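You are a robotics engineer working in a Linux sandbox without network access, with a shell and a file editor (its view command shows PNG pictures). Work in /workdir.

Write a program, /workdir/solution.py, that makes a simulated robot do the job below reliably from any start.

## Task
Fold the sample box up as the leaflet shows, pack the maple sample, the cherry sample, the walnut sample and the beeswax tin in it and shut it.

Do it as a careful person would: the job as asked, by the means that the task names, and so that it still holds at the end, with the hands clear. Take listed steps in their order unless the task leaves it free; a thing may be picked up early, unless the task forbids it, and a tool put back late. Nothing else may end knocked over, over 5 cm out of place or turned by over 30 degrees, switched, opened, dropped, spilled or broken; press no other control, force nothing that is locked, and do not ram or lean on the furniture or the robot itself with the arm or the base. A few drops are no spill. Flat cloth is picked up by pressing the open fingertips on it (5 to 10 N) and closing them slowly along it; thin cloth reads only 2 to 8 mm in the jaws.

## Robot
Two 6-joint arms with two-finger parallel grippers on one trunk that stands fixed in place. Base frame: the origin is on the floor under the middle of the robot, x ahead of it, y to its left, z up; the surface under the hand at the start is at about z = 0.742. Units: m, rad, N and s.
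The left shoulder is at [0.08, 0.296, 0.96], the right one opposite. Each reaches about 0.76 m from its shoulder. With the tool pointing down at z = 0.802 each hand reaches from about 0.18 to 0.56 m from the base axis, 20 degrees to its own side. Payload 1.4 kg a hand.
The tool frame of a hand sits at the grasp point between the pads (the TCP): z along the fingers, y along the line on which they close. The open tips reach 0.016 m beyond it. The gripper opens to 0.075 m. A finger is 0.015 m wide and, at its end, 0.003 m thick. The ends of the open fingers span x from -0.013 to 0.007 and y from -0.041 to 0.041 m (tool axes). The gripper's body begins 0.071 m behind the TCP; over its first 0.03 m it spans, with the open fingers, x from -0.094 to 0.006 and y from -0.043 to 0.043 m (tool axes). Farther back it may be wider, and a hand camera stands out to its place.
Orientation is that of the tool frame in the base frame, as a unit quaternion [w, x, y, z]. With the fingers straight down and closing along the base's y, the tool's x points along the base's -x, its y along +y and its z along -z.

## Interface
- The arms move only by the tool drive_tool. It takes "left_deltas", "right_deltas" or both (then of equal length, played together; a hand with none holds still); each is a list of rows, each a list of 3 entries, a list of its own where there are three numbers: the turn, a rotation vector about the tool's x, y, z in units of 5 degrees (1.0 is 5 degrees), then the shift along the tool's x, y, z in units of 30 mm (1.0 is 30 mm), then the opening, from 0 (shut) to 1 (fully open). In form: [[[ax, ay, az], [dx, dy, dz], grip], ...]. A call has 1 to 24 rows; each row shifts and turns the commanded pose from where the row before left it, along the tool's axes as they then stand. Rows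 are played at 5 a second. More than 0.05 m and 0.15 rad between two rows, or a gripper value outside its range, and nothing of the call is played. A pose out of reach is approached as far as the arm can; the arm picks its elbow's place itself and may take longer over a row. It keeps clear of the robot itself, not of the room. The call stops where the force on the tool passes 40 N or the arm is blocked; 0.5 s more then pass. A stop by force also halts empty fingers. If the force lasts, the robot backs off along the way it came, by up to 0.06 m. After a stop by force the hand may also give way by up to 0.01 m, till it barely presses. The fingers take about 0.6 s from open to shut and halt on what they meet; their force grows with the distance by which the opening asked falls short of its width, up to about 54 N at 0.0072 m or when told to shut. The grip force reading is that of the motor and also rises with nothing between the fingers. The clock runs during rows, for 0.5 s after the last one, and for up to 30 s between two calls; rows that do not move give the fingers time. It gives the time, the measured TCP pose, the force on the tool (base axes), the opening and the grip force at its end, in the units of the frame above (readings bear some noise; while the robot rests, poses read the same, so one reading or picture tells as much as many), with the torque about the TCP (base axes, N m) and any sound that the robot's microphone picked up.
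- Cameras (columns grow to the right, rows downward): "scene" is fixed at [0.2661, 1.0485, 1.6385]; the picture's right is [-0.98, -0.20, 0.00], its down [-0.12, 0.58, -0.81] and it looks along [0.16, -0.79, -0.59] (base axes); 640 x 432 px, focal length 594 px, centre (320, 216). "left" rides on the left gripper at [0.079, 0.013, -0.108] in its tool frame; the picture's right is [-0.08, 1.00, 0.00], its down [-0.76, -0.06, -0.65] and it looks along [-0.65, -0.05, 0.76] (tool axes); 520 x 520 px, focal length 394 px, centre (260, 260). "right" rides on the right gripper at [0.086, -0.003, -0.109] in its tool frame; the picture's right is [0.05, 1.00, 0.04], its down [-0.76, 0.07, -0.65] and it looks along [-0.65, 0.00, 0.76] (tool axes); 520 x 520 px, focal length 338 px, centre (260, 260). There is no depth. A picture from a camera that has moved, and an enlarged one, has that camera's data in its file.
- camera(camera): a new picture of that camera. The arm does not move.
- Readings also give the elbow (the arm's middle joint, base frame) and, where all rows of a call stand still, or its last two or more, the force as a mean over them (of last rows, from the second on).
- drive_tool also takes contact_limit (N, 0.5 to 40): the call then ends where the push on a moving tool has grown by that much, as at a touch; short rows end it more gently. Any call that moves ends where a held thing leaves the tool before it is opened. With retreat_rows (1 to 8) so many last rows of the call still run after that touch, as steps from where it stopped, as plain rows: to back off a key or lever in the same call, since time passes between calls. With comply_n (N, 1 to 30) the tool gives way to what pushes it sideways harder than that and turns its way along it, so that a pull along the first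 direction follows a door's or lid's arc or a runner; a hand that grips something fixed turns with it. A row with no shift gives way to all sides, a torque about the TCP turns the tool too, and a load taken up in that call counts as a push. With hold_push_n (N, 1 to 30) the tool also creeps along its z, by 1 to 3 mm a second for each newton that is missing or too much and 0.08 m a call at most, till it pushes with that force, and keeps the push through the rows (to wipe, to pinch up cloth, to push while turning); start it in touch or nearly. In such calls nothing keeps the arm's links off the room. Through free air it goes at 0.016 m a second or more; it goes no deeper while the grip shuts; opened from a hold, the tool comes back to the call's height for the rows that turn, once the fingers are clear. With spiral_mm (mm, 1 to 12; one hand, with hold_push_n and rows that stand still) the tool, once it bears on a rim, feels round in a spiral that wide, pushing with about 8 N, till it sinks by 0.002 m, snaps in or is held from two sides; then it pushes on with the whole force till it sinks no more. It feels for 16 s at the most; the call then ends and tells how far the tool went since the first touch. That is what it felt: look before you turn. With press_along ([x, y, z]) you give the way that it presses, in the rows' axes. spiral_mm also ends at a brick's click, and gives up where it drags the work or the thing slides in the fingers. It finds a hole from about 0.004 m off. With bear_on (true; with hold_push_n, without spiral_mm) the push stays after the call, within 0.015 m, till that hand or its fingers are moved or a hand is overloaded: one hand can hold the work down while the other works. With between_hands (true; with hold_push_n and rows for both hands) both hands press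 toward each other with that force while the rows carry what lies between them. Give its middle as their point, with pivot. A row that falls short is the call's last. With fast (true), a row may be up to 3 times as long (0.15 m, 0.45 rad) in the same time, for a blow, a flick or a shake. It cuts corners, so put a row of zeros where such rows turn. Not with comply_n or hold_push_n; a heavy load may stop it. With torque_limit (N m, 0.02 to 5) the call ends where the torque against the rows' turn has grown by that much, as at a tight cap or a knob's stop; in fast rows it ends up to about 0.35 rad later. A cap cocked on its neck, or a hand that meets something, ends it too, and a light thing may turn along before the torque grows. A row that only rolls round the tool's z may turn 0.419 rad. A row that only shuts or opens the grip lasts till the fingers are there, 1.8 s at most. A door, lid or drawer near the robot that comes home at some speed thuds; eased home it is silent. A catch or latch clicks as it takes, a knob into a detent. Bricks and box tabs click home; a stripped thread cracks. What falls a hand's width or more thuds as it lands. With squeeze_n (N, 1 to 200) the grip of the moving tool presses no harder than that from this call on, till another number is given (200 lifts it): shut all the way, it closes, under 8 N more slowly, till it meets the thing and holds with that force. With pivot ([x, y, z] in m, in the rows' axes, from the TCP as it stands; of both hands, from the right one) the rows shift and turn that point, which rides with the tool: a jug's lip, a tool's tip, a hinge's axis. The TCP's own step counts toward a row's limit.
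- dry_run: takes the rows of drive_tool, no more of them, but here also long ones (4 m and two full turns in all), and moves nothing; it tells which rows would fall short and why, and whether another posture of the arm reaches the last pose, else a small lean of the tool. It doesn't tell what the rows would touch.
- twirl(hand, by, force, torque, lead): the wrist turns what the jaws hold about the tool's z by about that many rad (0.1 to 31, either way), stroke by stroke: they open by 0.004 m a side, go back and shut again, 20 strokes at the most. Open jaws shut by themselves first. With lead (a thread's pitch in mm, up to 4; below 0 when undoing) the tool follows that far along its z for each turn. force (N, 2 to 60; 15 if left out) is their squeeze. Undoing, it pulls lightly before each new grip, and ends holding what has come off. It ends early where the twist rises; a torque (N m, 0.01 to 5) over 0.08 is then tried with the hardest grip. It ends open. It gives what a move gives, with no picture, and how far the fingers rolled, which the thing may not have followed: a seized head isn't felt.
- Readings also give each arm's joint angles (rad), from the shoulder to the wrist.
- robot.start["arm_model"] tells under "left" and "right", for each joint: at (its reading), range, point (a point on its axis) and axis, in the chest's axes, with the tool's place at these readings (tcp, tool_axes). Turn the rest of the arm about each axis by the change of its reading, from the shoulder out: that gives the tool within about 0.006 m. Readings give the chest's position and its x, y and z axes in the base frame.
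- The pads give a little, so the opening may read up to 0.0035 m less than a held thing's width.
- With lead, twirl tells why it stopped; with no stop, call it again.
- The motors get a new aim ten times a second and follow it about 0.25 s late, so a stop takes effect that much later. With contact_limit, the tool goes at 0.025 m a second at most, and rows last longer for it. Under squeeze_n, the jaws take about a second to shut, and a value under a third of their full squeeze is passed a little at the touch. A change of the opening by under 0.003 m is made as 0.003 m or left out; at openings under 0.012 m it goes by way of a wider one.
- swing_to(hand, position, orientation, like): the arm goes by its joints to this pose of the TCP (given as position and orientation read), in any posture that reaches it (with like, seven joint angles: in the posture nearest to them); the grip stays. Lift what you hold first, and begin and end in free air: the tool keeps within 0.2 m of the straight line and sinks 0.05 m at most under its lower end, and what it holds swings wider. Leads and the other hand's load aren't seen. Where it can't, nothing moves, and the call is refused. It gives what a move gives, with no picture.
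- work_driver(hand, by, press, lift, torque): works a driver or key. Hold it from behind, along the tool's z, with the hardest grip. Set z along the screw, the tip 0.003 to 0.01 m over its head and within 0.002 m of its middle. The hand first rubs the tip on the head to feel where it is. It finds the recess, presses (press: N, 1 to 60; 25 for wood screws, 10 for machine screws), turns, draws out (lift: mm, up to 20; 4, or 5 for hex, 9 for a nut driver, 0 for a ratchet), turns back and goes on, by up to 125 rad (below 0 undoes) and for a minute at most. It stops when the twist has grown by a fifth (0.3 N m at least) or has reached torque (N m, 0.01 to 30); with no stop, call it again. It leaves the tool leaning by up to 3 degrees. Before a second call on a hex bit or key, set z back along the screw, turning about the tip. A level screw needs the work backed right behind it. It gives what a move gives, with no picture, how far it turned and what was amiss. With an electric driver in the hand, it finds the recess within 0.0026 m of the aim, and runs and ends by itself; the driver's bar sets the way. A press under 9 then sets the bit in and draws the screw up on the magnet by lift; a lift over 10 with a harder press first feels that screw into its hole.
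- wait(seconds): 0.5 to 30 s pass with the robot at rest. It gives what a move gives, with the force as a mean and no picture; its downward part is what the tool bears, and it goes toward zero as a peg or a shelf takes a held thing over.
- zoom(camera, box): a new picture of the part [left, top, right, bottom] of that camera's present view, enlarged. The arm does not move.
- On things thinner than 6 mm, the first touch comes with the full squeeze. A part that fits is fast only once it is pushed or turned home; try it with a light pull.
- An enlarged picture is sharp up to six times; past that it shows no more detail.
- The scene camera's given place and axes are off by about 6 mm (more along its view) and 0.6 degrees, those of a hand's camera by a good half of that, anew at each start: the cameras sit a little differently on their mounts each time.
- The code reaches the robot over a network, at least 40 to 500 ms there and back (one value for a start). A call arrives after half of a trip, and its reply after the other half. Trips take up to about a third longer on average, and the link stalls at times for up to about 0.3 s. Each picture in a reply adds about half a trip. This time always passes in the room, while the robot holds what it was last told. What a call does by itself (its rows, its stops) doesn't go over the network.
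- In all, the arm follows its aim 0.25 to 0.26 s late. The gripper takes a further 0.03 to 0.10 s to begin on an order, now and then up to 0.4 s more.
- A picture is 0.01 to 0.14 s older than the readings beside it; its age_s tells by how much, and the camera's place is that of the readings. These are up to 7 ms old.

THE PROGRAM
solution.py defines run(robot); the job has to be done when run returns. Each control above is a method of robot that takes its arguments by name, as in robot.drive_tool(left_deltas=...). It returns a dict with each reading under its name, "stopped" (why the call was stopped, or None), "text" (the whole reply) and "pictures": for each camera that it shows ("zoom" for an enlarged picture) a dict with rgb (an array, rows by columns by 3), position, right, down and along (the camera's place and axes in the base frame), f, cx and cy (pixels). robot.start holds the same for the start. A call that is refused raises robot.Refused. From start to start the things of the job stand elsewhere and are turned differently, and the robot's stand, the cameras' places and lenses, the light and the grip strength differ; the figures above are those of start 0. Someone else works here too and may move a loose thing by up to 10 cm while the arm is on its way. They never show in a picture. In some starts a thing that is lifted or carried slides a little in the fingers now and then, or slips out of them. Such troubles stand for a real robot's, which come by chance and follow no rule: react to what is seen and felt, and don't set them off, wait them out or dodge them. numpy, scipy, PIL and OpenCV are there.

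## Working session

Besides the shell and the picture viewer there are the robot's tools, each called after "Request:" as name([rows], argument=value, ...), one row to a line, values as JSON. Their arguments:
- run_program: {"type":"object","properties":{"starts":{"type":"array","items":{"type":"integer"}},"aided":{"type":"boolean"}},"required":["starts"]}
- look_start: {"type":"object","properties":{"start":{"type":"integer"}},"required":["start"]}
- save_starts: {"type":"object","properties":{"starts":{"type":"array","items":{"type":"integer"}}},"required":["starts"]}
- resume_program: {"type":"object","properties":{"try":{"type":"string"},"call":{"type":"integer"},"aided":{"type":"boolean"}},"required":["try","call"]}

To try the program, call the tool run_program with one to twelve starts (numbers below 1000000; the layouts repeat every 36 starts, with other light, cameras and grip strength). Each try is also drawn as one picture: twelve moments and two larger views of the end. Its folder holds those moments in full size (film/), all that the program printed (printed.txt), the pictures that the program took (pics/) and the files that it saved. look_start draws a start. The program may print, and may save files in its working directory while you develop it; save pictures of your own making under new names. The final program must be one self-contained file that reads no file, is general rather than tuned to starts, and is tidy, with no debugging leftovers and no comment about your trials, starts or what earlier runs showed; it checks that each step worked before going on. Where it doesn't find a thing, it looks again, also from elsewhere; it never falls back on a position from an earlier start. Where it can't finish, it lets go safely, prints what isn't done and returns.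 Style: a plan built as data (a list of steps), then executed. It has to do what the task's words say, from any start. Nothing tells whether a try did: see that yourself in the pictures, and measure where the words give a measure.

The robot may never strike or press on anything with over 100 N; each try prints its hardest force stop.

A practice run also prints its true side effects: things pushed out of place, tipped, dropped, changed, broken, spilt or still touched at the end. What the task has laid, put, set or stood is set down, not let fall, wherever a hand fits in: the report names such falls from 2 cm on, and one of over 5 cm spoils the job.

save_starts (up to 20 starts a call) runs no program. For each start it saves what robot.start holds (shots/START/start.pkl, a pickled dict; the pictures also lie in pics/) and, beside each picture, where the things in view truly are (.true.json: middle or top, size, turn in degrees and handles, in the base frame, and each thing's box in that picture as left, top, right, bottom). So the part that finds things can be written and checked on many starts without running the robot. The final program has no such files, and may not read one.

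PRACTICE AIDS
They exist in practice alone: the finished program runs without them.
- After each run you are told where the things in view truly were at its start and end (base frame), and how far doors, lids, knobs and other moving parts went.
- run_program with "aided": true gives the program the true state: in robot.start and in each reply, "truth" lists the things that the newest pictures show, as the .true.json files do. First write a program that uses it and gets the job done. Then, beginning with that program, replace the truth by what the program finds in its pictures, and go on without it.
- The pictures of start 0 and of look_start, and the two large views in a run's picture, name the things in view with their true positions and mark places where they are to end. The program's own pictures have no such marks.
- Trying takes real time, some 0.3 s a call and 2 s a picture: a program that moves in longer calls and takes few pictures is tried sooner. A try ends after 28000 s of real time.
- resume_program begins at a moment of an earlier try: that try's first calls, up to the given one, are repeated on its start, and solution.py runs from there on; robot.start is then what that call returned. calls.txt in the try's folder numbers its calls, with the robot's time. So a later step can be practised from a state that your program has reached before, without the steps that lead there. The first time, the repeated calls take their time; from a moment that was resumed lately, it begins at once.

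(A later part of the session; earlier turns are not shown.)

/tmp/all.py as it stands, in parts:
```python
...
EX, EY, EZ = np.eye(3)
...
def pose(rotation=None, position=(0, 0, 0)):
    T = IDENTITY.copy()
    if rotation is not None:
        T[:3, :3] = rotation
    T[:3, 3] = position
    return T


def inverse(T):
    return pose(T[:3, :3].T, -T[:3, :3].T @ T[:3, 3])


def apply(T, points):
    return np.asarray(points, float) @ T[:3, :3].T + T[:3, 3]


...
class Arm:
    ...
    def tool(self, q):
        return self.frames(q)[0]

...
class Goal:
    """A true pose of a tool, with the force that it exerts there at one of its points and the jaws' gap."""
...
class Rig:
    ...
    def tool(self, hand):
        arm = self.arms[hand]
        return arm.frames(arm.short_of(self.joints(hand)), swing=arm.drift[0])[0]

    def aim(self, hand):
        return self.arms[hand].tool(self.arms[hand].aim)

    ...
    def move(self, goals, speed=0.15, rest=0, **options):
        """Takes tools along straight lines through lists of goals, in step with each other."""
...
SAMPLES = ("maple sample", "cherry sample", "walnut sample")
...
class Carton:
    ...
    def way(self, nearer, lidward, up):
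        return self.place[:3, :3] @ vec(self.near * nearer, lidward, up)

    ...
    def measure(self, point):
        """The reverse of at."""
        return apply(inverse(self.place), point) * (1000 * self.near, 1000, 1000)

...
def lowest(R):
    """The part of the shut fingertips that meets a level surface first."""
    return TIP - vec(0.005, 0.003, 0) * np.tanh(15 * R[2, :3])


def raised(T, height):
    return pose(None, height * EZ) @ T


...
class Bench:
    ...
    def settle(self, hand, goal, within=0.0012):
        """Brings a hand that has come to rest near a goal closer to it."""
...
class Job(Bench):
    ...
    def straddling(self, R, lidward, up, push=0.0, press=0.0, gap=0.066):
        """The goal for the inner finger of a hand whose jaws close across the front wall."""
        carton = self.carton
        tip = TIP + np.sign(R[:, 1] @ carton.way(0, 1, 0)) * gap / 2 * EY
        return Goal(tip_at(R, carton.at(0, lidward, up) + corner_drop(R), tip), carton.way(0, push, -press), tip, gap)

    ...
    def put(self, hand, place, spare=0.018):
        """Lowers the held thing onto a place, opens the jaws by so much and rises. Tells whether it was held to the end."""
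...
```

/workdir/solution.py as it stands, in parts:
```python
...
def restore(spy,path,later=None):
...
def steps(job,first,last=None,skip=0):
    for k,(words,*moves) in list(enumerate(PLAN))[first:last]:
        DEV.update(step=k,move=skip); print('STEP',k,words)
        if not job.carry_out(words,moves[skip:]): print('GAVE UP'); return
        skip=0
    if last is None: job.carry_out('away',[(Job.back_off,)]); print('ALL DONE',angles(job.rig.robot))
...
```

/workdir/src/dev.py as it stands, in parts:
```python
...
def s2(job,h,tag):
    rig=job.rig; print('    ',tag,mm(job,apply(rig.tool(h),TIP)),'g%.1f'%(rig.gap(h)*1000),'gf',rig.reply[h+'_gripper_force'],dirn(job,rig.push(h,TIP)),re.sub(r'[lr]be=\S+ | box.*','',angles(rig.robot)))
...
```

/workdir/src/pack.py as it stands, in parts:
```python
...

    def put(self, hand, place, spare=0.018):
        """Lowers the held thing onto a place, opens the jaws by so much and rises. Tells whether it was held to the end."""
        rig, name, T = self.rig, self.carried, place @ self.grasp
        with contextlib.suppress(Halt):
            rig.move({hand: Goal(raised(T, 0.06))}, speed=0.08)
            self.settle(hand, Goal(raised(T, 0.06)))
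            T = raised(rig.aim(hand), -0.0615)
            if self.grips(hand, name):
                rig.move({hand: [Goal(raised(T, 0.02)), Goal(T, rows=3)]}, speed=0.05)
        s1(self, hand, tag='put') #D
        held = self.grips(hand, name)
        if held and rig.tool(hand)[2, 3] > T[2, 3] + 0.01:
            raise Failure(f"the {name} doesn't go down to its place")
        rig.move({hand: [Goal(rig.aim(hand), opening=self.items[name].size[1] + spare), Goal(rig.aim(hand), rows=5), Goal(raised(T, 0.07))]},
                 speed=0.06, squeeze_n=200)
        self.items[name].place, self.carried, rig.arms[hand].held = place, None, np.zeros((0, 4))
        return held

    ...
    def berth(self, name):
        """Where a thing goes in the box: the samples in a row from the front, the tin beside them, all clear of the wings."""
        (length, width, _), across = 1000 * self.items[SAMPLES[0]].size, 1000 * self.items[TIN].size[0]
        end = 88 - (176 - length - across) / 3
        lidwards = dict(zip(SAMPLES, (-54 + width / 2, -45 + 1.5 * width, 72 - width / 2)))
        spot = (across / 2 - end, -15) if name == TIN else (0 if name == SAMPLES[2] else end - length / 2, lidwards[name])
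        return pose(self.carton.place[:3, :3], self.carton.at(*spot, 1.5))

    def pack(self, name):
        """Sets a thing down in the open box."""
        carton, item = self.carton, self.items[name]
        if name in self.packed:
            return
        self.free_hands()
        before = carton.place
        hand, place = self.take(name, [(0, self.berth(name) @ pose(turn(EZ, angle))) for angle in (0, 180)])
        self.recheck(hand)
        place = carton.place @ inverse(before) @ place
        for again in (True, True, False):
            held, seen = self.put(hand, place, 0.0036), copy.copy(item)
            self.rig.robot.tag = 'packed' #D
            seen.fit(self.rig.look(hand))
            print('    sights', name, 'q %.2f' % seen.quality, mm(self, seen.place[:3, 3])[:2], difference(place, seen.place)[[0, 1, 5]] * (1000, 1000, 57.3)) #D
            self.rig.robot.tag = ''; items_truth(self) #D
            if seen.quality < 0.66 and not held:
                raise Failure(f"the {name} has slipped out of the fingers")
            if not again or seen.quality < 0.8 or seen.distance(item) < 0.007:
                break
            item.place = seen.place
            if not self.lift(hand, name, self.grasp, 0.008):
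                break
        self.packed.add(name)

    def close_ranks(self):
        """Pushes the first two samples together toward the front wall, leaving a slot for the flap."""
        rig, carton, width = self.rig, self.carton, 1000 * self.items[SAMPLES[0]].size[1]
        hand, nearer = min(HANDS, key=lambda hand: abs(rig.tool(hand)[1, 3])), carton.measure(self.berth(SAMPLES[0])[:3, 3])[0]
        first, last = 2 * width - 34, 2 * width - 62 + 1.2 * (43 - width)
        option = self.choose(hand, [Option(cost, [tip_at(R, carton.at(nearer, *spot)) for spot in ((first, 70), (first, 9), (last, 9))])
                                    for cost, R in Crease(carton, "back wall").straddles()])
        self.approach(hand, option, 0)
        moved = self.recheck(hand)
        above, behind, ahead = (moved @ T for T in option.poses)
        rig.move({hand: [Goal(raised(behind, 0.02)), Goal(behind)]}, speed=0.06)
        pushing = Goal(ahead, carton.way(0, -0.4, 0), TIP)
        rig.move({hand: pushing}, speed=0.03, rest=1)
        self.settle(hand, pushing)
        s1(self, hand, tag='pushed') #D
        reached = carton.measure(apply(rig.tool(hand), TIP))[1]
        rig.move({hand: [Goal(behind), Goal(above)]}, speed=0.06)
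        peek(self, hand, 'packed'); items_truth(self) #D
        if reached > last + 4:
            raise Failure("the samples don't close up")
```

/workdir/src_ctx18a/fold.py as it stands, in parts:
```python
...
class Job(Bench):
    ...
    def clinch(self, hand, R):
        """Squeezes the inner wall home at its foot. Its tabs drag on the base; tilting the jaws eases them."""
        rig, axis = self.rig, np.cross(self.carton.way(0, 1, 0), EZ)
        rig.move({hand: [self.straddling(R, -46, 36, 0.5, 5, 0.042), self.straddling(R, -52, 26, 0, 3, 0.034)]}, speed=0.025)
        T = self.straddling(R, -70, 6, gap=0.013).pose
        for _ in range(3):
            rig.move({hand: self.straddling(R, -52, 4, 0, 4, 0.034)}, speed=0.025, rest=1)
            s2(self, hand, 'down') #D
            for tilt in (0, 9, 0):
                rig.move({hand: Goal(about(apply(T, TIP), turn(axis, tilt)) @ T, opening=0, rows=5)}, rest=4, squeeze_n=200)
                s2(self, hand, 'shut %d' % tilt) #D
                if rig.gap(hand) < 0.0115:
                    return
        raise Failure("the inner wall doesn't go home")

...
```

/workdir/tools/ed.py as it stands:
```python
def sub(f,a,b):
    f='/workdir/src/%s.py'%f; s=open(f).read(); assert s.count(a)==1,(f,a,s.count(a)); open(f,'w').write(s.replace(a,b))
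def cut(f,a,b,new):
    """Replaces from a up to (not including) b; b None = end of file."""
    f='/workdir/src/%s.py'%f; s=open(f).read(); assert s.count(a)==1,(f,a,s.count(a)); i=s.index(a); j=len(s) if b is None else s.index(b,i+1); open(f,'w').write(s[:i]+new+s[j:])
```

```bash
cd /workdir && cat src/rig.py && sed -n '/def settle/,/^    def [a-r]/p' src/job.py; for d in runs/13[012]_start* ; do grep -E "^ +(down|shut 0)" $d/printed.txt | head -2 | sed -E 's/ +/ /g; s/(lfe|ls|rfe|rs|fw)=[0-9.]+ //g' | cut -c1-70 | tr '\n' '|'; echo; done
```

```text
# ---------------------------------------------------------------- the robot

class Failure(Exception):
    """A step can't be done."""


class Halt(Failure):
    """The robot has ended a move early."""


def tool_axes(along, x_hint):
    """Orientation with the fingers along a direction and the camera's side toward another."""
    z = unit(along)
    x = unit(np.asarray(x_hint, float) - z * (z @ x_hint))
    return np.column_stack([x, np.cross(z, x), z])


class Goal:
    """A true pose of a tool, with the force that it exerts there at one of its points and the jaws' gap."""

    def __init__(self, place, force=(0, 0, 0), point=(0, 0, 0), opening=None, rows=1):
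        self.pose, self.point, self.opening, self.rows = place, point, opening, rows
        self.load = np.concatenate([force, np.cross(place[:3, :3] @ point, force)])


class Rig:
    """Moves the arms to true poses and takes pictures from true places."""

    clicks = 0

    def __init__(self, robot):
        self.robot = robot
        self.reply = robot.start
        self.arms = {hand: Arm(robot.start, hand) for hand in HANDS}
        self.scene = View(robot.start["pictures"]["scene"], "scene")
        self.tints = dict.fromkeys(("scene", *HANDS), USUAL_TINT)

    def joints(self, hand):
        """The motor angles, sharpened by the finer reading of the tool's position."""
        q = read_joints(self.reply, hand)
        T, J = self.arms[hand].chain.jacobian(q)
        return q + np.linalg.pinv(J[:3], 0.05) @ (self.reply[hand + "_position"] - T[:3, 3])

    def tool(self, hand):
        arm = self.arms[hand]
        return arm.frames(arm.short_of(self.joints(hand)), swing=arm.drift[0])[0]

    def aim(self, hand):
        return self.arms[hand].tool(self.arms[hand].aim)

    def gap(self, hand):
        return self.reply[hand + "_finger_gap"]

    def balls(self, hand):
        return arm_balls(self.arms[hand], self.joints(hand), self.gap(hand))

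    def push(self, hand, point):
        """The force that a point of the tool exerts, from how far the joints trail their command."""
        arm, q = self.arms[hand], self.joints(hand)
        T, points, axes = arm.chain.frames(q)
        torques = STIFFNESS * (arm.chain.solve(arm.sent, q)[0] - q - arm.drift * DEAD_BAND)
        levers = np.cross(axes, apply(T, point) - points)
        return np.linalg.lstsq(levers / FRICTION[:, None], torques / FRICTION, rcond=None)[0]

    def cut_short(self, hand):
        """Whether the motors' effort shows that the robot has dropped the command that was sent."""
        arm, q = self.arms[hand], self.joints(hand)
        T, J = arm.chain.jacobian(q)
        if np.linalg.norm(arm.sent[:3, 3] - T[:3, 3]) < (0.012 if arm.load.any() else 0.035):
            return False
        felt = -J.T @ np.concatenate([self.reply[hand + "_force"], self.reply[hand + "_wrist_torque"]])
        missing = STIFFNESS * (arm.chain.solve(arm.sent, q)[0] - q) - felt
        weights = np.linalg.inv(J.T * np.repeat((1.5, 0.05), 3) ** 2 @ J + np.diag(FRICTION ** 2))
        return missing @ weights @ missing > felt @ weights @ felt + 40

    def play(self, paths, tries=3, **options):
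        """Plays lists of (motor angles, load, opening), aiming beyond them by what the joints give under the load."""
        rows = {hand: [] for hand in paths}
        for k in range(max(map(len, paths.values()))):
            ahead, parts = {}, 1
            for hand, path in paths.items():
                arm = self.arms[hand]
                q, arm.load, arm.grip = path[min(k, len(path) - 1)]
                arm.drift, arm.aim = np.clip(arm.drift + (q - arm.aim) / 0.006, -1, 1), q
                ahead[hand] = arm.chain.forward(arm.beyond(q, arm.load) + arm.drift * DEAD_BAND)
                shift, angle = np.linalg.norm(difference(arm.sent, ahead[hand]).reshape(2, 3), axis=1)
                parts = max(parts, 1 + int(shift / 0.0499), 1 + int(angle / 0.1499))
            for hand, T in ahead.items():
                arm = self.arms[hand]
                for left in range(parts, 0, -1):
                    step = inverse(arm.sent) @ blend(arm.sent, T, 1 / left)
                    arm.sent = T if left == 1 else arm.sent @ step
                    rows[hand].append(([np.round(rotvec_of(step[:3, :3]) / np.radians(5), 6).tolist(),
                                        np.round(step[:3, 3] / 0.03, 6).tolist(), float(arm.grip)], arm.sent, k))
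        for first in range(0, len(rows[hand]), 24):
            for hand in rows:
                options[hand + "_deltas"], sent, steps = map(list, zip(*rows[hand][first:first + 24]))
                self.arms[hand].sent = sent[-1]
            before = {hand: self.joints(hand) for hand in HANDS if hand not in paths}
            try:
                self.reply = self.robot.drive_tool(**options)
            except self.robot.Refused:
                for hand in paths:
                    self.arms[hand].restart(self.joints(hand))
                raise Halt("a move was refused")
            self.clicks += self.reply["text"].count("click")
            if self.reply["stopped"] or "out of reach" in self.reply["text"] or any(map(self.cut_short, HANDS)):
                break
        else:
            return
        reason = self.reply["stopped"] or "".join(re.findall("out of reach.*", self.reply["text"])) or "the held thing left the tool"
        row = np.clip(int((re.findall(r"row (\d+)", reason) or [24])[0]), 1, len(steps)) - 1
        paths = {hand: path[min(steps[row], len(path) - 1):] for hand, path in paths.items()}
        for hand, path in paths.items():
            arm = self.arms[hand]
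            (arm.aim, arm.load, arm.grip), arm.sent, arm.adrift = path[0], rows[hand][first + row][1], True
        if "out of reach" in reason:
            raise Halt("an arm has fallen short of its way")
        self.resume(before)
        card_slipped = "held thing" in reason and not any(len(arm.held) for arm in self.arms.values())
        jolted = "force" in reason and all(np.linalg.norm((self.arms[hand].tool(path[0][0]) - self.tool(hand))[:3, 3]) < 0.012
                                           for hand, path in paths.items())
        if not (tries and (card_slipped or jolted)):
            raise Halt("an arm was stopped on its way")
        self.play(paths, tries - 1, **options)

    def resume(self, resting):
        """Takes up the commands after a stop, which drops them for both hands, so that a resting hand presses again."""
        self.reply, presses = self.robot.wait(seconds=1.0), {}
        for hand, arm in self.arms.items():
            if hand in resting and arm.load.any():
                presses[hand] = [(arm.aim, share * arm.load, arm.grip) for share in (0.3, 0.6, 0.8, 0.95)]
            arm.restart(resting.get(hand, self.joints(hand)))
        if presses:
            self.play(presses)

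    def anchor(self, hand):
        """Makes a command that is only roughly known exact again. The hand has to be in free air."""
        arm = self.arms[hand]
        if arm.adrift and not arm.load.any():
            try:
                self.reply = self.robot.swing_to(
                    hand=hand, position=arm.sent[:3, 3].tolist(), like=self.reply[hand + "_joint angles"],
                    orientation=np.roll(Rotation.from_matrix(arm.sent[:3, :3]).as_quat(), 1).tolist())
                arm.adrift = bool(self.reply["stopped"])
            except self.robot.Refused:
                pass
            if arm.adrift:
                arm.restart(self.joints(hand))

    def move(self, goals, speed=0.15, rest=0, **options):
        """Takes tools along straight lines through lists of goals, in step with each other."""
        goals = {hand: way if isinstance(way, list) else [way] for hand, way in goals.items()}
        paths = {hand: [(self.arms[hand].aim, self.arms[hand].load, self.arms[hand].grip)] for hand in goals}
        now = {hand: self.aim(hand) for hand in goals}
        for k in range(max(map(len, goals.values()))):
            ahead = {hand: way[k] for hand, way in goals.items() if k < len(way) and way[k] is not None}
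            count = 1
            for hand, goal in ahead.items():
                step = difference(now[hand], goal.pose)
                count = max(count, goal.rows, int(np.ceil(max(
                    np.linalg.norm(step[:3]) / min(0.04, speed / 5), np.linalg.norm(step[3:]) / min(0.11, speed * 2),
                    np.linalg.norm(goal.load[:3] - paths[hand][-1][1][:3]) / 3))))
            for hand, path in paths.items():
                q, load, grip = path[-1]
                for share in np.arange(1, count + 1) / count:
                    if hand not in ahead:
                        path.append(path[-1])
                        continue
                    goal = ahead[hand]
                    q, miss = self.arms[hand].solve(blend(now[hand], goal.pose, share), q)
                    if miss > 0.004:
                        raise Failure(f"the {hand} hand can't reach its way")
                    opening = grip if goal.opening is None else grip + (np.clip(goal.opening / 0.075, 0, 1) - grip) * share
                    path.append((q, load + (goal.load - load) * share, opening))
            now.update({hand: goal.pose for hand, goal in ahead.items()})
        self.play({hand: path[1:] + [path[-1]] * rest for hand, path in paths.items()}, **options)

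    def swing(self, hand, stops):
        """Takes an arm through a list of motor angles."""
        arm, path = self.arms[hand], []
        fine = [a + (b - a) * share for a, b in zip([arm.aim] + stops, stops)
                for share in np.linspace(0, 1, 2 + int(np.abs(b - a).max() / 0.012))[1:]]
        T, q, previous = arm.sent, arm.aim, arm.aim
        for ahead in fine:
            step = difference(T, arm.chain.forward(ahead))
            if np.linalg.norm(step[:3]) > 0.046 or np.linalg.norm(step[3:]) > 0.14 or np.abs(ahead - q).max() > 0.17:
                path.append(previous)
                T, q = arm.chain.forward(previous), previous
            previous = ahead
        self.play({hand: [(q, np.zeros(6), arm.grip) for q in path + [stops[-1]] * 3]})

    def look(self, hand):
        arm = self.arms[hand]
        picture = self.robot.camera(camera=hand)["pictures"][hand]
        view = View(picture, hand, self.tool(hand) @ arm.camera_on_tool(), self.tints[hand])
        view.joints, view.swing, view.gap = self.joints(hand), arm.drift[0], self.gap(hand)
        view.hide_solids(gripper_solids(view.gap), 6, arm.camera_on_tool())
        view.hide(self.balls(other_hand(hand)))
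        view.hide(np.column_stack([apply(self.tool(hand), arm.held[:, :3]), arm.held[:, 3] + 0.003]))
        return view

    def look_scene(self, points):
        """An enlarged picture of the part of the scene that holds these points."""
        pixels = self.scene.pixels(points)
        low = np.clip(pixels.min(axis=0) - 8, 0, self.scene.size - 60)
        high = np.clip(pixels.max(axis=0) + 8, low + 60, self.scene.size)
        reply = self.robot.zoom(camera="scene", box=[int(v) for v in (*low, *high)])
        view = View(reply["pictures"]["zoom"], "scene", self.scene.place, self.tints["scene"])
        view.hide(np.vstack([self.balls(hand) for hand in HANDS]))
        return view


FINGER_MARK = vec(0.0048, 0, 0.0165) + 0.003 * vec(-0.84, 0, -0.54)
JOINT_SCATTER = np.radians([0.06, 0.04, 0.04, 0.07, 0.1, 0.12])


class Survey:
    """Sightings of the flat blank and the fingertips, and the arms' and cameras' errors that explain them."""

    def __init__(self, rig, blank):
        self.rig = rig
        self.blanks = [blank]
        self.sightings = []
        self.fingertips = {}
        self.scene_error = np.zeros(6)

    def add(self, view, found):
        seen, covariance = found
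        covariance = covariance + np.diag(vec(2, 2, 2, 8, 8, 4) * 1e-4) ** 2
        if view.camera in HANDS:
            _, points, axes = self.rig.arms[view.camera].frames(view.joints)
            R = self.blanks[-1][:3, :3]
            J = np.vstack([(np.cross(axes, self.blanks[-1][:3, 3] - points) @ R).T, (axes @ R).T]) * JOINT_SCATTER
            covariance = covariance + J @ J.T
        self.sightings.append((view.without_picture(), len(self.blanks) - 1, seen, np.linalg.inv(np.linalg.cholesky(covariance))))

    def place_of(self, view, errors=None):
        """Where a picture was truly taken from."""
        if view.camera == "scene":
            return nudged(view.given, self.scene_error if errors is None else errors)
        arm = self.rig.arms[view.camera]
        return arm.frames(view.joints, errors, view.swing)[0] @ arm.camera_on_tool(errors)

    def misses(self, camera, errors, blanks):
        if camera == "scene":
            out = [errors / vec(0.006, 0.006, 0.012, 0.01, 0.01, 0.01)]
        else:
            arm = self.rig.arms[camera]
            out = [(errors - ERROR_USUAL) / ERROR_SPREAD]
            if camera in self.fingertips:
                view, travel, tips = self.fingertips[camera]
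                marks = view.pixels(FINGER_MARK + np.outer([-0.5, 0.5], EY) * travel, arm.camera_on_tool(errors))
                thickness = (tips[3] - tips[2]) / 2
                out.append((marks - [tips[0] + thickness, tips[1] - thickness]).ravel() / 0.4)
        for view, stage, seen, weights in self.sightings:
            if view.camera == camera:
                out.append(weights @ difference(np.eye(4), inverse(blanks[stage]) @ self.place_of(view, errors) @ seen))
        return np.concatenate(out)

    def solve(self):
        """Gauss-Newton over the blank's place and the errors of both arms and the scene camera."""
        def moved(step):
            return [nudged(blank, vec(u, v, step[0], 0, 0, angle))
                    for blank, (u, v, angle) in zip(self.blanks, step[1:ends[0]].reshape(-1, 3))]
        errors = {"scene": self.scene_error, **{hand: arm.errors for hand, arm in self.rig.arms.items()}}
        ends = np.cumsum([1 + 3 * len(self.blanks)] + [len(e) for e in errors.values()])
        for _ in range(3):
            rows, values = [], []
            for (camera, e), first, last in zip(errors.items(), ends, ends[1:]):
                value = self.misses(camera, e, self.blanks)
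                J = np.zeros((len(value), ends[-1]))
                J[:, :ends[0]] = np.array([self.misses(camera, e, moved(d)) - value for d in 1e-6 * np.eye(ends[0])]).T
                J[:, first:last] = np.array([self.misses(camera, e + d, self.blanks) - value
                                             for d in 1e-6 * np.eye(len(e))]).T
                trust = (1 + (value / 4) ** 2) ** -0.5
                rows.append(J * 1e6 * trust[:, None])
                values.append(value * trust)
            step = -np.linalg.lstsq(np.vstack(rows), np.concatenate(values), rcond=None)[0]
            self.blanks = moved(step)
            for e, first, last in zip(errors.values(), ends, ends[1:]):
                e += step[first:last]
            if np.abs(step).max() < 2e-3:
                break
        self.rig.scene.place = nudged(self.rig.scene.given, self.scene_error)
    def settle(self, hand, goal, within=0.0012):
        """Brings a hand that has come to rest near a goal closer to it."""
        for _ in range(3):
            lag = goal.pose[:3, 3] - self.rig.tool(hand)[:3, 3]
            if np.linalg.norm(lag) < within:
                break
            further = copy.copy(goal)
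            further.pose = pose(None, np.clip(0.8 * lag, -0.006, 0.006)) @ self.rig.aim(hand)
            self.rig.move({hand: further})

    def set_gap(self, hand, gap):
        if abs(self.rig.arms[hand].grip * 0.075 - gap) > 1e-4:
            self.rig.move({hand: Goal(self.rig.aim(hand), opening=gap)}, rest=2, squeeze_n=200)

    def viewpoint(self, hand, point, toward):
        """Takes a hand to where its camera looks down on a point, from about the given side."""
        arm, options = self.rig.arms[hand], []
        sight = arm.mount[:3, :3] @ unit((0, -0.17, 1))
        for aside in range(-150, 181, 30):
            for lean in (-20, 0, 20):
                for sideways in (0, -20, 20):
                    R = tool_axes(-EZ, turn(EZ, aside) @ toward) @ turn(EY, -lean) @ turn(EX, sideways)
                    for distance in (0.33, 0.39):
                        T = tip_at(R, point, arm.mount[:3, 3] + distance * sight)
                        options.append(Option(abs(aside) / 4 + (lean + 20) / 5 + abs(sideways) / 10 + 30 * distance, [T]))
        avoid = [Balls(self.rig.balls(other_hand(hand))), floor(self.table + 0.02)]
        self.travel(hand, self.choose(hand, options, self.rig.gap(hand), fingers=0, avoid=avoid).postures[0])

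    def watch(self, *hands, reach=0.015):
        """Finds the box and the creases in doubt anew, with these hands' cameras and the scene camera."""
        carton, corners = self.carton, self.carton.corners()
        carton.rock(any(arm.load[2] < -5 and carton.measure(apply(self.rig.tool(hand), TIP))[1] > 135 for hand, arm in self.rig.arms.items()))
        for hand in hands:
            self.rig.anchor(hand)
        views = [*map(self.rig.look, hands), self.rig.look_scene(np.vstack([corners, corners + 0.05 * EZ]))]
        halfway = {name: np.mean(span) for name, span in self.unsure.items()}
        for reach in [reach] + [wider for wider in (0.048, 0.12) if wider > reach]:
            best, found = 0.52, None
            for guess in ({}, halfway)[:1 + bool(halfway)]:
                trial, looks = copy.copy(carton), [*map(copy.copy, views)]
                trial.angles = {**carton.angles, **guess}
                tally = trial.track(looks, self.unsure, reach)
                report(self, looks, (copy.deepcopy(carton), [view.place for view in views]), self.unsure, reach, tally, trial) #D
                strain = max(np.linalg.norm(np.cross(*(apply(inverse(eye.place), trial.place[:3, 3]) for eye in (view, look))))
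                             / np.linalg.norm((view.place - trial.place)[:3, 3]) for view, look in zip(views, looks))
                if (strain < 0.007 + 0.04 * reach and sum(tally.values())[0] > 40 and borne_out(tally, tally) > best
                        and borne_out(tally, carton.carried_by(*self.unsure)) > 0.43):
                    best, found = borne_out(tally, tally), (trial, looks)
                if best > 0.75:
                    break
            if found:
                carton.place, carton.angles, self.unsure = found[0].place, found[0].angles, {}
                return found[1]
        raise Failure("the box isn't seen where it should be")

    def inspect(self, hand, reach=0.03):

 down [ -1.6 -65.8 6.1] g34.0 gf 1.6 [ 0.1 -0.7 -4.8] iw=51.9 wt=97.9| shut 0 [ -0.1 -75.9 6.4] g8.5 gf 50.9 [-0.1 -0.1 -0.4] iw=106.7 wt=73|
 down [ 0.8 -67.2 4.5] g34.0 gf 1.5 [ 0.3 -0.9 -3.7] iw=52.1 wt=97.8| shut 0 [ 1.6 -77.8 4.8] g8.5 gf 44.2 [ 0.2 -0.2 0.9] iw=108.7 wt=71.5|
 down [ -2.4 -65.2 3.8] g34.4 gf 2.4 [ 0.3 -1.1 -3.5] iw=51.7 wt=97.8| shut 0 [ -1.3 -76.5 3.2] g8.6 gf 39.4 [ 0.2 -0.1 1.3] iw=110.2 wt=69.|
 down [ -5. -65.7 1.4] g34.2 gf 1.2 [ 0.1 -0.9 -3.1] iw=51.7 wt=97.9| shut 0 [ -3.7 -76.5 1.3] g8.7 gf 33.6 [ 0.1 -0.3 1.7] iw=110.1 wt=70|
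 down [ -0.8 -64.9 3.9] g34.1 gf 0.8 [ 0.5 -1.4 -1.9] iw=52.3 wt=97.8| shut 0 [ -0.5 -76.4 4.6] g8.4 gf 58.8 [ 0.4 -0.4 2.4] iw=109.6 wt=70.|
 down [ -0.5 -66.8 6.9] g33.9 gf 2.0 [ 0.3 -0.6 -4.5] iw=52 wt=97.8| shut 0 [ 0.7 -76.8 6.6] g8.4 gf 42.1 [0.4 0.1 0.5] iw=108 wt=72.2|
 down [ -2.9 -65.2 1.9] g34.2 gf 1.7 [ 0.2 -1.3 -2.9] iw=51.9 wt=97.9| shut 0 [ -1.8 -76.1 2.6] g8.4 gf 44.3 [ 0.2 -0.5 1.4] iw=109.9 wt=70.|
 down [ -4.3 -65.2 10.5] g34.2 gf 1.3 [-0.3 -0.2 -6.9] iw=52.1 wt=97.2| shut 0 [ -3.1 -75.3 10.9] g8.4 gf 44.7 [-0.4 0.3 -2.5] iw=109.8 wt=70|
 down [ -0.1 -66.7 2.2] g34.0 gf 1.8 [-0. -0.9 -2.9] iw=52.1 wt=97.8| shut 0 [ 0.9 -77.6 2.1] g8.4 gf 57.3 [ 0. -0.1 1.9] iw=109.9 wt=70.2|
 down [ -2.3 -65.4 7.8] g34.3 gf 1.5 [-0.2 -0.3 -4.9] iw=51.3 wt=98| shut 0 [ -1.4 -75.5 7.1] g8.6 gf 29.1 [-0. 0.2 0.5] iw=110.7 wt=69.4|
 down [ -1.2 -65.5 4.3] g35.0 gf 1.2 [ 0.2 -1.2 -3.7] iw=53.1 wt=97.4| shut 0 [ 0.2 -75.2 1.9] g8.4 gf 54.8 [-0. -0.7 1.9] iw=109.9 wt=70.3|
 down [ -0.6 -67.6 1.5] g34.2 gf 0.1 [ 0. -0.5 -2.7] iw=59.7 wt=96.5| shut 0 [ -0.3 -74.8 1.8] g8.4 gf 58.0 [-0. -0.3 1.9] iw=110.3 wt=69.8|
 down [ -2. -66.1 1.6] g34.2 gf 2.1 [ 0.3 -1.1 -2.4] iw=51.8 wt=97.9| shut 0 [ -1.1 -77.3 1.8] g8.4 gf 57.0 [-0. -0.1 1.8] iw=109.9 wt=70.3|
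 down [ -0.1 -66.9 7.1] g33.8 gf 2.3 [ 0.2 -0.7 -5.1] iw=51.9 wt=97.9| shut 0 [ 1.1 -76.9 7.5] g8.6 gf 34.7 [-0.1 -0.1 -0.9] iw=110.4 wt=69.|
 down [ -0.7 -66.2 4.8] g34.0 gf 1.8 [-0. -0.5 -4.2] iw=51.9 wt=97.8| shut 0 [ 0.4 -76.5 4.4] g8.9 gf 20.7 [-0.1 0.2 0.6] iw=110.4 wt=69.6|
 down [ -3.3 -65.2 4.6] g34.3 gf 0.9 [ 0.7 -1. -2.7] iw=51.9 wt=97.9| shut 0 [ -2.3 -75.5 4.8] g8.5 gf 45.4 [ 0.5 -0.3 1.8] iw=109.9 wt=70.|
 down [ -3.8 -66.1 4.7] g33.9 gf 2.3 [ 0.3 -0.5 -3.5] iw=51.8 wt=97.8| shut 0 [ -2.6 -77. 2.7] g8.4 gf 39.3 [0.2 0.4 2.2] iw=109.5 wt=70.7|
 down [ -0.6 -66.1 9.1] g34.1 gf 0.9 [-0.2 -0.6 -6.5] iw=50.6 wt=98| shut 0 [ 0.5 -76.3 9.7] g8.8 gf 32.1 [-0.5 -0.2 -2.5] iw=110 wt=70.1|
 down [ 1.6 -67.3 2.9] g32.4 gf 2.1 [ 0.2 -0.9 -3.1] iw=54.1 wt=97.8| shut 0 [ 2.4 -77.8 3.8] g8.4 gf 37.5 [-0.2 -0. 0.9] iw=110.9 wt=69.2|
 down [ 0.4 -66. 5.8] g34.0 gf 1.3 [ 0.2 -1. -3.9] iw=54.3 wt=96.4| shut 0 [ 1.5 -76.6 3.5] g8.3 gf 57.6 [ 0.2 -0.1 2.1] iw=109.6 wt=70.6|
 down [ -0.1 -65.5 7.4] g34.3 gf 0.7 [-0.2 -0.7 -5.5] iw=51 wt=98| shut 0 [ 1. -76. 8.2] g8.4 gf 49.0 [-0.2 -0.1 -1.3] iw=107.5 wt=72.7|
 down [ -1. -64.5 5.5] g34.0 gf 1.9 [-0.2 -1.3 -4.8] iw=52 wt=97.9| shut 0 [ -0.3 -75.1 6.3] g8.5 gf 45.2 [-0.2 -0.5 -0.5] iw=105.6 wt=74|
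 down [ 1. -66.1 6.9] g34.9 gf 1.0 [-0. -0.5 -4.7] iw=53.6 wt=97.1| shut 0 [ 1.9 -75.2 7.5] g8.4 gf 58.1 [-0.1 0.1 -0.3] iw=109.1 wt=71.1|
```

```bash
cd /workdir && cp -r src src_ctx19a && cat > /tmp/e.py <<'EOF'
exec(open('tools/ed.py').read())
sub('fold','''        """Squeezes the inner wall home at its foot. Its tabs drag on the base; tilting the jaws eases them."""''',
'''        """Squeezes the inner wall home, the fingertips just off the base. Its tabs drag there; tilting the jaws eases them."""''')
sub('fold','''        T = self.straddling(R, -70, 6, gap=0.013).pose
        for _ in range(3):
            rig.move({hand: self.straddling(R, -52, 4, 0, 4, 0.034)}, speed=0.025, rest=1)
            s2(self, hand, 'down') #D
''','''        for _ in range(3):
            rig.move({hand: self.straddling(R, -52, 4, 0, 4, 0.034)}, speed=0.025, rest=1)
            s2(self, hand, 'down') #D
            up = 6
            while up < 14 and self.carton.measure(apply(rig.tool(hand), lowest(R)))[2] < 5:
                up += 2
                rig.move({hand: self.straddling(R, -52, up, gap=0.034)}, rest=1)
                s2(self, hand, 'down %d' % up) #D
            T = self.straddling(R, -70, up, gap=0.013).pose
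''')
sub('pack','''    def put(self, hand, place, spare=0.018):
        """Lowers the held thing onto a place, opens the jaws by so much and rises. Tells whether it was held to the end."""
        rig, name, T = self.rig, self.carried, place @ self.grasp
        with contextlib.suppress(Halt):
            rig.move({hand: Goal(raised(T, 0.06))}, speed=0.08)
            self.settle(hand, Goal(raised(T, 0.06)))
            T = raised(rig.aim(hand), -0.0615)
''','''    def put(self, hand, place, spare=0.018, aside=0.0):
        """Lowers the held thing onto a place, from so far aside, opens the jaws by so much and rises. Tells whether it was held to the end."""
        rig, name, T = self.rig, self.carried, place @ self.grasp
        above = Goal(pose(None, 0.06 * EZ + aside) @ T)
        with contextlib.suppress(Halt):
            rig.move({hand: above}, speed=0.08)
            self.settle(hand, above)
            T = pose(None, -0.0615 * EZ - aside) @ rig.aim(hand)
''')
sub('pack','72 - width / 2','73.5 - width / 2 - 0.4 * max(0, 43 - width)')
sub('pack','''        place = carton.place @ inverse(before) @ place
''','''        place, past_ears = carton.place @ inverse(before) @ place, carton.way(0, -0.006 * (name == SAMPLES[2]), 0)
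''')
sub('pack','self.put(hand, place, 0.0036)','self.put(hand, place, 0.0036, past_ears)')
sub('pack','2 * width - 62 + 1.2 * (43 - width)','2 * width - 58.5 + 0.9 * (43 - width)')
EOF
python3 /tmp/e.py; for s in 80 81 85; do grep CHECKPOINT runs/132_start$s/printed.txt | grep -E "m8.2|m17.1|m18.1"; done; grep -h -A1 " put .*g3[5-9]\| put .*g4[0-4]" runs/13[012]_start*/printed.txt | grep -B1 "sights walnut" | grep put | sed -E 's/ +/ /g' | cut -c1-120
```

```text
CHECKPOINT m8.2 call 339 clock 749.3
CHECKPOINT m8.2 call 368 clock 761.0
CHECKPOINT m17.1 call 653 clock 1326.5
CHECKPOINT m18.1 call 669 clock 1353.6
CHECKPOINT m8.2 call 358 clock 717.7
CHECKPOINT m17.1 call 617 clock 1231.2
CHECKPOINT m18.1 call 632 clock 1258.0
 put l aim [-2.8 49.9 7.8] is [-2.3 50.8 8.3] F [0.3 0.3 1. ] push [-0.1 0. -0.3] g40.7
 put l aim [-5.1 52.6 9.6] is [-2.3 51.8 9.3] F [-1. -0.3 0.8] push [ 0.3 -0. -0.1] g42.1
 put l aim [ 0.4 54.4 5.2] is [ 1.6 52.2 5.9] F [-0.2 -1.7 1. ] push [-0.3 -0.1 -0.4] g41.6
 put l aim [ 1.7 55.9 6.9] is [-0.7 53.3 6. ] F [ 4.3 -5.2 1.2] push [0.2 0.2 0.3] g37.1
 put l aim [-2.4 51. 4.7] is [-0.7 51.2 6.6] F [ 1.3 -1. 0.4] push [-0.2 0.2 -0.9] g40.5
 put l aim [-0.7 53.4 6.1] is [-0.4 53.2 6.7] F [ 2.3 -3. 0.9] push [-0.2 0.1 -0.4] g37.1
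 put l aim [-1.2 50.8 9.6] is [-2.2 50.5 8.3] F [0.2 0.8 0. ] push [0. 0.2 0.7] g39.9
 put l aim [ 2. 50.1 8.1] is [ 0.8 52.6 9.8] F [ 0.5 -1.4 1.1] push [-0.7 0.4 -1. ] g38.8
 put l aim [-0.1 54.2 7.1] is [ 1.2 54.6 8.5] F [ 2.5 -2.2 1.1] push [-0.4 0.2 -0.6] g36.3
 put l aim [ 0.1 47.1 6.1] is [ 1.7 51.3 8.3] F [ 4.2 -3.6 0.6] push [-0.4 0.1 -0.7] g41.5
 put l aim [ 0.2 50.7 9.2] is [ 1.6 49.6 6.4] F [ 1.6 -1.3 0.5] push [ 0.2 -0.1 0.8] g41.4
 put l aim [ 0.2 50.1 4. ] is [ 3.4 50.6 5.6] F [ 4.1 -3.7 1.7] push [-0.3 -0.1 -0.7] g42.6
 put l aim [-1.9 53.4 4.1] is [-0. 53.3 3.7] F [0.8 0.6 0.6] push [-0.1 0.2 0.4] g37.0
 put l aim [-2.7 51. 7.8] is [-1.3 52.4 7. ] F [ 1.3 -1.4 1.4] push [-0.2 0.2 0.2] g38.6
 put l aim [-2.6 53.9 10. ] is [-3.7 54.2 11. ] F [ 2.8 -3.9 0.4] push [ 0.3 0. -0.1] g37.9
 put l aim [ 0.4 50.7 5.4] is [-0.4 51.1 5.9] F [-1.8 1.7 1.6] push [-0.1 0.2 -0.4] g43.0
 put l aim [-0.5 52.8 8.5] is [ 1.4 53.4 7.5] F [-0.5 0.9 0.2] push [ 0.2 -0.4 0.6] g37.6
 put l aim [ 0.6 52.3 7.9] is [ 2.2 50.6 6.9] F [-6.6 6.3 -2.3] push [ 0.1 -0. 0.4] g39.6
 put l aim [ 0.8 52.8 4.8] is [ 1. 52.1 4.8] F [-2.8 4.9 1. ] push [ 0.3 -0.4 0.3] g39.0
 put l aim [ 1.8 47.3 3. ] is [ 1.8 50.7 3. ] F [ 2.5 1.4 -0.1] push [0.3 0. 0.2] g42.4
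 put l aim [-0.1 56.8 5.4] is [ 0.7 54.7 5.7] F [ 0.1 -0.8 1.9] push [ 0.1 -0.2 -0.1] g36.5
 put l aim [-5.1 53.5 4.1] is [-1.3 52.6 7.4] F [-1.6 0.8 0.5] push [-0.3 0.3 -1.5] g36.6
```

```bash
cd /workdir && cat > exp/r.py <<'EOF'
def main(spy):
    job=restore(spy,'132_start80/m8.2'); steps(job,9,9)
EOF
./mk r; sed -n '/^def steps/,/^def [a-r]/p' solution.py | head -30; cat exp/full.py
```

```text
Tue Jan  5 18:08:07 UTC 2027
def steps(job,first,last=None,skip=0):
    for k,(words,*moves) in list(enumerate(PLAN))[first:last]:
        DEV.update(step=k,move=skip); print('STEP',k,words)
        if not job.carry_out(words,moves[skip:]): print('GAVE UP'); return
        skip=0
    if last is None: job.carry_out('away',[(Job.back_off,)]); print('ALL DONE',angles(job.rig.robot))
def tell(job,what,o,more=''):
    T=o.poses[min(1,len(o.poses)-1)]; f=lambda v:'('+' '.join('%.0f'%x for x in v)+')'
    if job.carton: print('   %s cost %.0f room %.2f at %s lean %.0f z %s q %s q3>%.0f %s'%(what,o.cost,o.room,f(mm(job,apply(T,TIP))),np.degrees(np.arccos(min(1,-T[2,2]))),f(dirn(job,T[:3,2]*100)[:2]),f(np.degrees(o.postures[0])),np.degrees(min(q[2] for q in o.postures)),more),o.detail if isinstance(o.detail,(int,float)) else '')
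def items_truth(job):
def main(spy):
    job=spy.job=Job(spy); steps(job,0)
```

Request:
resume_program(try="132_start80", call=339, aided=true)

```text
start 80: the program ran to its end; ended at 750 s after 0 calls; force stops 0; side effects: sample box back is still touched; picture: runs/133_start80/film.png
truly, at the start (base frame, m): sample box middle [0.418, -0.047, 0.739], turned 19.0 degrees; maple sample middle [0.675, 0.319, 0.747], turned -23.0 degrees; sample box inside top [0.417, -0.045, 0.741], turned 19.0 degrees; cherry sample middle [0.384, 0.386, 0.747], turned -160.0 degrees; walnut sample middle [0.517, 0.43, 0.747], turned -91.0 degrees; beeswax tin middle [0.421, -0.41, 0.748], turned -24.0 degrees; sample box left lid wing middle [0.244, 0.119, 0.739], turned to 0.0 degrees (shut 90.0, open 0.0); sample box lid flap middle [0.32, 0.244, 0.739], turned to 0.0 degrees (shut 90.0, open 0.0); sample box lid middle [0.351, 0.152, 0.739], turned to -0.0 degrees (shut 90.0, open 0.0); sample box back wall middle [0.383, 0.055, 0.739], turned to -0.0 degrees (shut 90.0, open 0.0); sample box left back ear middle [0.268, 0.016, 0.739], turned to 0.0 degrees (shut 90.0, open 0.0); sample box right lid wing middle [0.456, 0.19, 0.739], turned to 0.0 degrees (shut 90.0, open 0.0); sample box left front ear middle [0.336, -0.187, 0.739], turned to -0.0 degrees (shut 90.0, open 0.0); sample box right back ear middle [0.499, 0.094, 0.739], turned to 0.0 degrees (shut 90.0, open 0.0); sample box inner wall middle [0.47, -0.203, 0.739], turned to -0.0 degrees (shut 90.0, open 0.0); sample box left side middle [0.302, -0.086, 0.739], turned to 0.0 degrees (shut 90.0, open 0.0)
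truly, at the end (base frame, m): sample box middle [0.398, -0.071, 0.739], turned 1.0 degrees; maple sample middle [0.358, 0.507, 0.747], turned 1.0 degrees; sample box inside top [0.398, -0.07, 0.741], turned 1.0 degrees; cherry sample middle [0.354, 0.435, 0.747], turned -180.0 degrees; walnut sample middle [0.517, 0.43, 0.747], turned -91.0 degrees; beeswax tin middle [0.421, -0.41, 0.748], turned -24.0 degrees; sample box back wall middle [0.397, 0.036, 0.739], turned to -0.0 degrees (shut 90.0, open 0.0); sample box left front ear middle [0.33, -0.149, 0.767], turned to 93.1 degrees (shut 90.0, open 0.0); sample box lid middle [0.395, 0.138, 0.739], turned to 0.0 degrees (shut 90.0, open 0.0); sample box left back ear middle [0.291, 0.033, 0.764], turned to -15.5 degrees (shut 90.0, open 0.0); sample box right back ear middle [0.512, 0.03, 0.765], turned to -40.7 degrees (shut 90.0, open 0.0); sample box left side middle [0.3, -0.073, 0.765], turned to 86.2 degrees (shut 90.0, open 0.0); sample box front wall middle [0.4, -0.179, 0.74], turned to 0.0 degrees (shut 90.0, open 0.0); sample box wall top middle [0.4, -0.207, 0.741], turned to 16.4 degrees (shut 90.0, open 0.0); sample box inner wall middle [0.4, -0.234, 0.749], turned to 1.3 degrees (shut 90.0, open 0.0); sample box right side middle [0.495, -0.07, 0.765], turned to 89.2 degrees (shut 90.0, open 0.0)
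truly, parts that move: sample box left lid wing turns from 90 (shut) to 0 (open) degrees: 0 at the start, 0 to 0.1 on the way, 0.1 at the end; sample box lid flap turns from 90 (shut) to 0 (open) degrees: 0 at the start, 0 to 0.1 on the way, 0.1 at the end; sample box lid turns from 90 (shut) to 0 (open) degrees: -0 at the start, -0 to 6.1 on the way, 0 at the end; sample box back wall turns from 90 (shut) to 0 (open) degrees: -0 at the start, -1.7 to 14.3 on the way, -0 at the end; sample box left back ear turns from 90 (shut) to 0 (open) degrees: 0 at the start, -45 to 0 on the way, -15.5 at the end; sample box right lid wing turns from 90 (shut) to 0 (open) degrees: 0 at the start, 0 to 6.4 on the way, 1.4 at the end; sample box left front ear turns from 90 (shut) to 0 (open) degrees: -0 at the start, -38.5 to 167.7 on the way, 93.1 at the end; sample box right back ear turns from 90 (shut) to 0 (open) degrees: 0 at the start, -76.1 to 1.2 on the way, -40.7 at the end
```

```bash
cd /workdir && sed -i 's/9,9/9,10/' exp/r.py && ./mk r
```

```text
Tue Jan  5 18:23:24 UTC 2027
```

Request:
resume_program(try="132_start80", call=339, aided=true)

```text
start 80: the program ran to its end; ended at 824 s after 35 calls; force stops 1, the hardest at 40 N; side effects: sample box is still touched; picture: runs/134_start80/film.png
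truly, at the start (base frame, m): sample box middle [0.418, -0.047, 0.739], turned 19.0 degrees; maple sample middle [0.675, 0.319, 0.747], turned -23.0 degrees; sample box inside top [0.417, -0.045, 0.741], turned 19.0 degrees; cherry sample middle [0.384, 0.386, 0.747], turned -160.0 degrees; walnut sample middle [0.517, 0.43, 0.747], turned -91.0 degrees; beeswax tin middle [0.421, -0.41, 0.748], turned -24.0 degrees; sample box left lid wing middle [0.244, 0.119, 0.739], turned to 0.0 degrees (shut 90.0, open 0.0); sample box lid flap middle [0.32, 0.244, 0.739], turned to 0.0 degrees (shut 90.0, open 0.0); sample box lid middle [0.351, 0.152, 0.739], turned to -0.0 degrees (shut 90.0, open 0.0); sample box back wall middle [0.383, 0.055, 0.739], turned to -0.0 degrees (shut 90.0, open 0.0); sample box left back ear middle [0.268, 0.016, 0.739], turned to 0.0 degrees (shut 90.0, open 0.0); sample box right lid wing middle [0.456, 0.19, 0.739], turned to 0.0 degrees (shut 90.0, open 0.0); sample box left front ear middle [0.336, -0.187, 0.739], turned to -0.0 degrees (shut 90.0, open 0.0); sample box right back ear middle [0.499, 0.094, 0.739], turned to 0.0 degrees (shut 90.0, open 0.0); sample box inner wall middle [0.47, -0.203, 0.739], turned to -0.0 degrees (shut 90.0, open 0.0); sample box left side middle [0.302, -0.086, 0.739], turned to 0.0 degrees (shut 90.0, open 0.0)
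truly, at the end (base frame, m): sample box middle [0.398, -0.071, 0.739], turned 1.0 degrees; maple sample middle [0.358, 0.507, 0.747], turned 1.0 degrees; sample box inside top [0.398, -0.069, 0.741], turned 1.0 degrees; cherry sample middle [0.354, 0.435, 0.747], turned -180.0 degrees; walnut sample middle [0.517, 0.43, 0.747], turned -91.0 degrees; beeswax tin middle [0.421, -0.41, 0.748], turned -24.0 degrees; sample box back wall middle [0.397, 0.036, 0.74], turned to 0.0 degrees (shut 90.0, open 0.0); sample box wall top middle [0.4, -0.149, 0.791], turned to 88.7 degrees (shut 90.0, open 0.0); sample box inner wall middle [0.4, -0.146, 0.766], turned to 90.5 degrees (shut 90.0, open 0.0); sample box front wall middle [0.4, -0.153, 0.765], turned to 89.4 degrees (shut 90.0, open 0.0); sample box left back ear middle [0.292, 0.033, 0.765], turned to -15.5 degrees (shut 90.0, open 0.0); sample box left side middle [0.302, -0.072, 0.765], turned to 89.7 degrees (shut 90.0, open 0.0); sample box right side middle [0.495, -0.069, 0.765], turned to 90.6 degrees (shut 90.0, open 0.0); sample box right back ear middle [0.512, 0.031, 0.765], turned to -40.6 degrees (shut 90.0, open 0.0); sample box lid middle [0.395, 0.138, 0.74], turned to -0.1 degrees (shut 90.0, open 0.0); sample box left lid wing middle [0.283, 0.14, 0.74], turned to 0.1 degrees (shut 90.0, open 0.0)
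truly, parts that move: sample box left lid wing turns from 90 (shut) to 0 (open) degrees: 0 at the start, 0 to 0.1 on the way, 0.1 at the end; sample box lid flap turns from 90 (shut) to 0 (open) degrees: 0 at the start, 0 to 0 on the way, 0 at the end; sample box lid turns from 90 (shut) to 0 (open) degrees: -0 at the start, -0.1 to -0 on the way, -0.1 at the end; sample box back wall turns from 90 (shut) to 0 (open) degrees: -0 at the start, -0 to 0.1 on the way, 0 at the end; sample box left back ear turns from 90 (shut) to 0 (open) degrees: 0 at the start, -15.5 to 0 on the way, -15.5 at the end; sample box right lid wing turns from 90 (shut) to 0 (open) degrees: 0 at the start, 0 to 1.4 on the way, 1.4 at the end; sample box left front ear turns from 90 (shut) to 0 (open) degrees: -0 at the start, -0 to 93.6 on the way, 89.6 at the end; sample box right back ear turns from 90 (shut) to 0 (open) degrees: 0 at the start, -40.7 to 0 on the way, -40.6 at the end
be=-15.5 lfe=89.6 ls=89.7 rbe=-40.6 rfe=89.6 rs=90.6 wt=88.7 box [0.398, -0.071, 0.739] 1.0 tilt 0
```

```bash
cd /workdir && ./seg 134_80 9.0 9.9 170 | head -40
```

```text
MOVE 9.0 haul front call 339
 station miss [-1.7 4.8] [-0.4]
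MOVE 9.1 roll_front call 339
 work cost 0 room 1.00 at (-0 -216 -2) lean 0 z (-0 0) q (12 32 97 50 90 9) q3>91 
 hold cost 21 room 1.00 at (-2 58 2) lean 10 z (-13 -12) q (37 46 87 39 89 84) q3>84 apart 35 total 21 
 [344] watch fit 309/382 moved [0. 1.] 0.1 err [-1. -3. -0.] tilt 0
 [348] watch fit 362/416 moved [ 1. -2.] -0.0 err [ 0. -5. 1.] tilt 0
 up [ 0.9 -82.5 74.9] g60.7 gf 0.1 [-0.2 1.1 -1.8] fw=90.6 iw=8.3 lfe=93.1 ls=86.2 rfe=92.7 rs=89.2 wt=43.7
 over [ 0.2 -77.1 37.9] g66.6 gf 0.1 [ 0.1 -0.5 -5.7] fw=90.6 iw=15.5 lfe=93.6 ls=90.5 rfe=92.4 rs=90.3 wt=97.7
 down [ -0.7 -65.3 1.2] g32.3 gf 4.2 [ 0. -0.9 -2.4] fw=90.4 iw=54 lfe=91.4 ls=90.6 rfe=91.1 rs=90.4 wt=97.8
 down 8 [ 0.5 -66.1 1.7] g32.3 gf 3.4 [-0. -0.8 3.3] fw=90.3 iw=54.2 lfe=90.8 ls=90.6 rfe=90.4 rs=90.4 wt=97.8
 down 10 [ 0.4 -66.2 2. ] g32.1 gf 2.9 [ 0. -0.9 4.1] fw=90.1 iw=54.6 lfe=90.2 ls=90.6 rfe=89.7 rs=90.4 wt=97.6
 down 12 [ 0.1 -66. 4.6] g33.2 gf 4.1 [ 0.2 -1. 4. ] fw=88.6 iw=54.5 lfe=89.5 ls=90.4 rfe=89.5 rs=90.4 wt=96.7
 down 14 [ 0.2 -66.2 4.7] g33.2 gf 3.6 [ 0.2 -1.1 4.9] fw=88.6 iw=54.5 lfe=89.5 ls=90.4 rfe=89.5 rs=90.4 wt=96.7
 shut 0 [ 0.9 -76.2 5.2] g8.4 gf 58.1 [ 0.3 -0.3 4.6] fw=90 iw=109.4 lfe=89.6 ls=90.1 rfe=89.6 rs=90.4 wt=70.8
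 rocked 0 [ -1.2 -76.1 4. ] g8.4 gf 57.4 [ 0.2 -0.1 -17.4] fw=90.1 iw=109.4 lfe=89.6 ls=90.1 rfe=89.6 rs=90.4 wt=70.9
 rocked 3 [ -0.9 -75. 4.2] g8.6 gf 58.4 [ 0. -0.8 -17.5] fw=90.4 iw=108.1 lfe=89.9 ls=90.1 rfe=89.8 rs=90.4 wt=72.1
 rocked 6 [ -0.6 -75. 4. ] g9.0 gf 57.8 [ -0.3 -1.2 -17.7] fw=90.5 iw=106.2 lfe=89.9 ls=90.1 rfe=89.9 rs=90.5 wt=74
 rocked 9 [ -0.3 -74.6 3.8] g9.7 gf 57.9 [ -0.3 -2. -17.6] fw=90.5 iw=105.2 lfe=90 ls=90.2 rfe=90 rs=90.6 wt=75.1
 rocked 12 [ -0. -74.9 3.6] g11.3 gf 58.2 [ -0.5 -2.4 -17.5] fw=90.6 iw=103.3 lfe=90 ls=90.3 rfe=90 rs=90.6 wt=77
 [365] stopped in row 6 (left hand): the force on the tool passed its limit at 40 N (the readings are from after the stop); the commanded pose is now the measured one
 off [ 0.9 -75.8 69.1] g29.6 gf 0.1 [-0.1 -0.2 0.3] fw=89.6 iw=100.4 lfe=89.6 ls=89.7 rfe=89.6 rs=90.6 wt=78.6
 [370] heard: click, click
 pressed 2 [ -0.3 -74.2 101.8] g0.0 gf 44.8 [-0.1 -0.5 0.8] fw=89.4 iw=90.5 lfe=89.6 ls=89.7 rfe=89.6 rs=90.6 wt=88.7
 [374] watch wt=83(88.7)[2/3] iw=96(90.5)[12/12] fit 326/390 moved [-2. 1.] 0.4 err [-2. -4. 1.] tilt 0
 DONE (103 s) fw=89.4 iw=90.5 lbe=-15.5 lfe=89.6 ls=89.7 rbe=-40.6 rfe=89.6 rs=90.6 wt=88.7 tilt 0
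 
```

```bash
cd /workdir && cat > /tmp/e.py <<'EOF'
exec(open('tools/ed.py').read())
sub('fold','while up < 14 and','while up < 18 and')
sub('fold','up += 2\n','up += 3\n')
sub('fold','self.straddling(R, -70, up, gap=0.013)','self.straddling(R, -70, min(up, 12), gap=0.013)')
EOF
python3 /tmp/e.py; head -20 src/kin.py; ./mk full; df -h . | tail -1
```

```text
import contextlib
import copy
import heapq
import itertools
import math
import re

import numpy as np
import cv2
from scipy.optimize import least_squares
from scipy.spatial.distance import cdist
from scipy.spatial.transform import Rotation

# ---------------------------------------------------------------- geometry

HANDS = ("left", "right")
JOINTS = [0, 1, 3, 4, 5, 6]
EX, EY, EZ = np.eye(3)
IDENTITY = np.eye(4)

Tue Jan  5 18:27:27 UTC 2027
/dev/vda        252G   42G   40G  52% /
```

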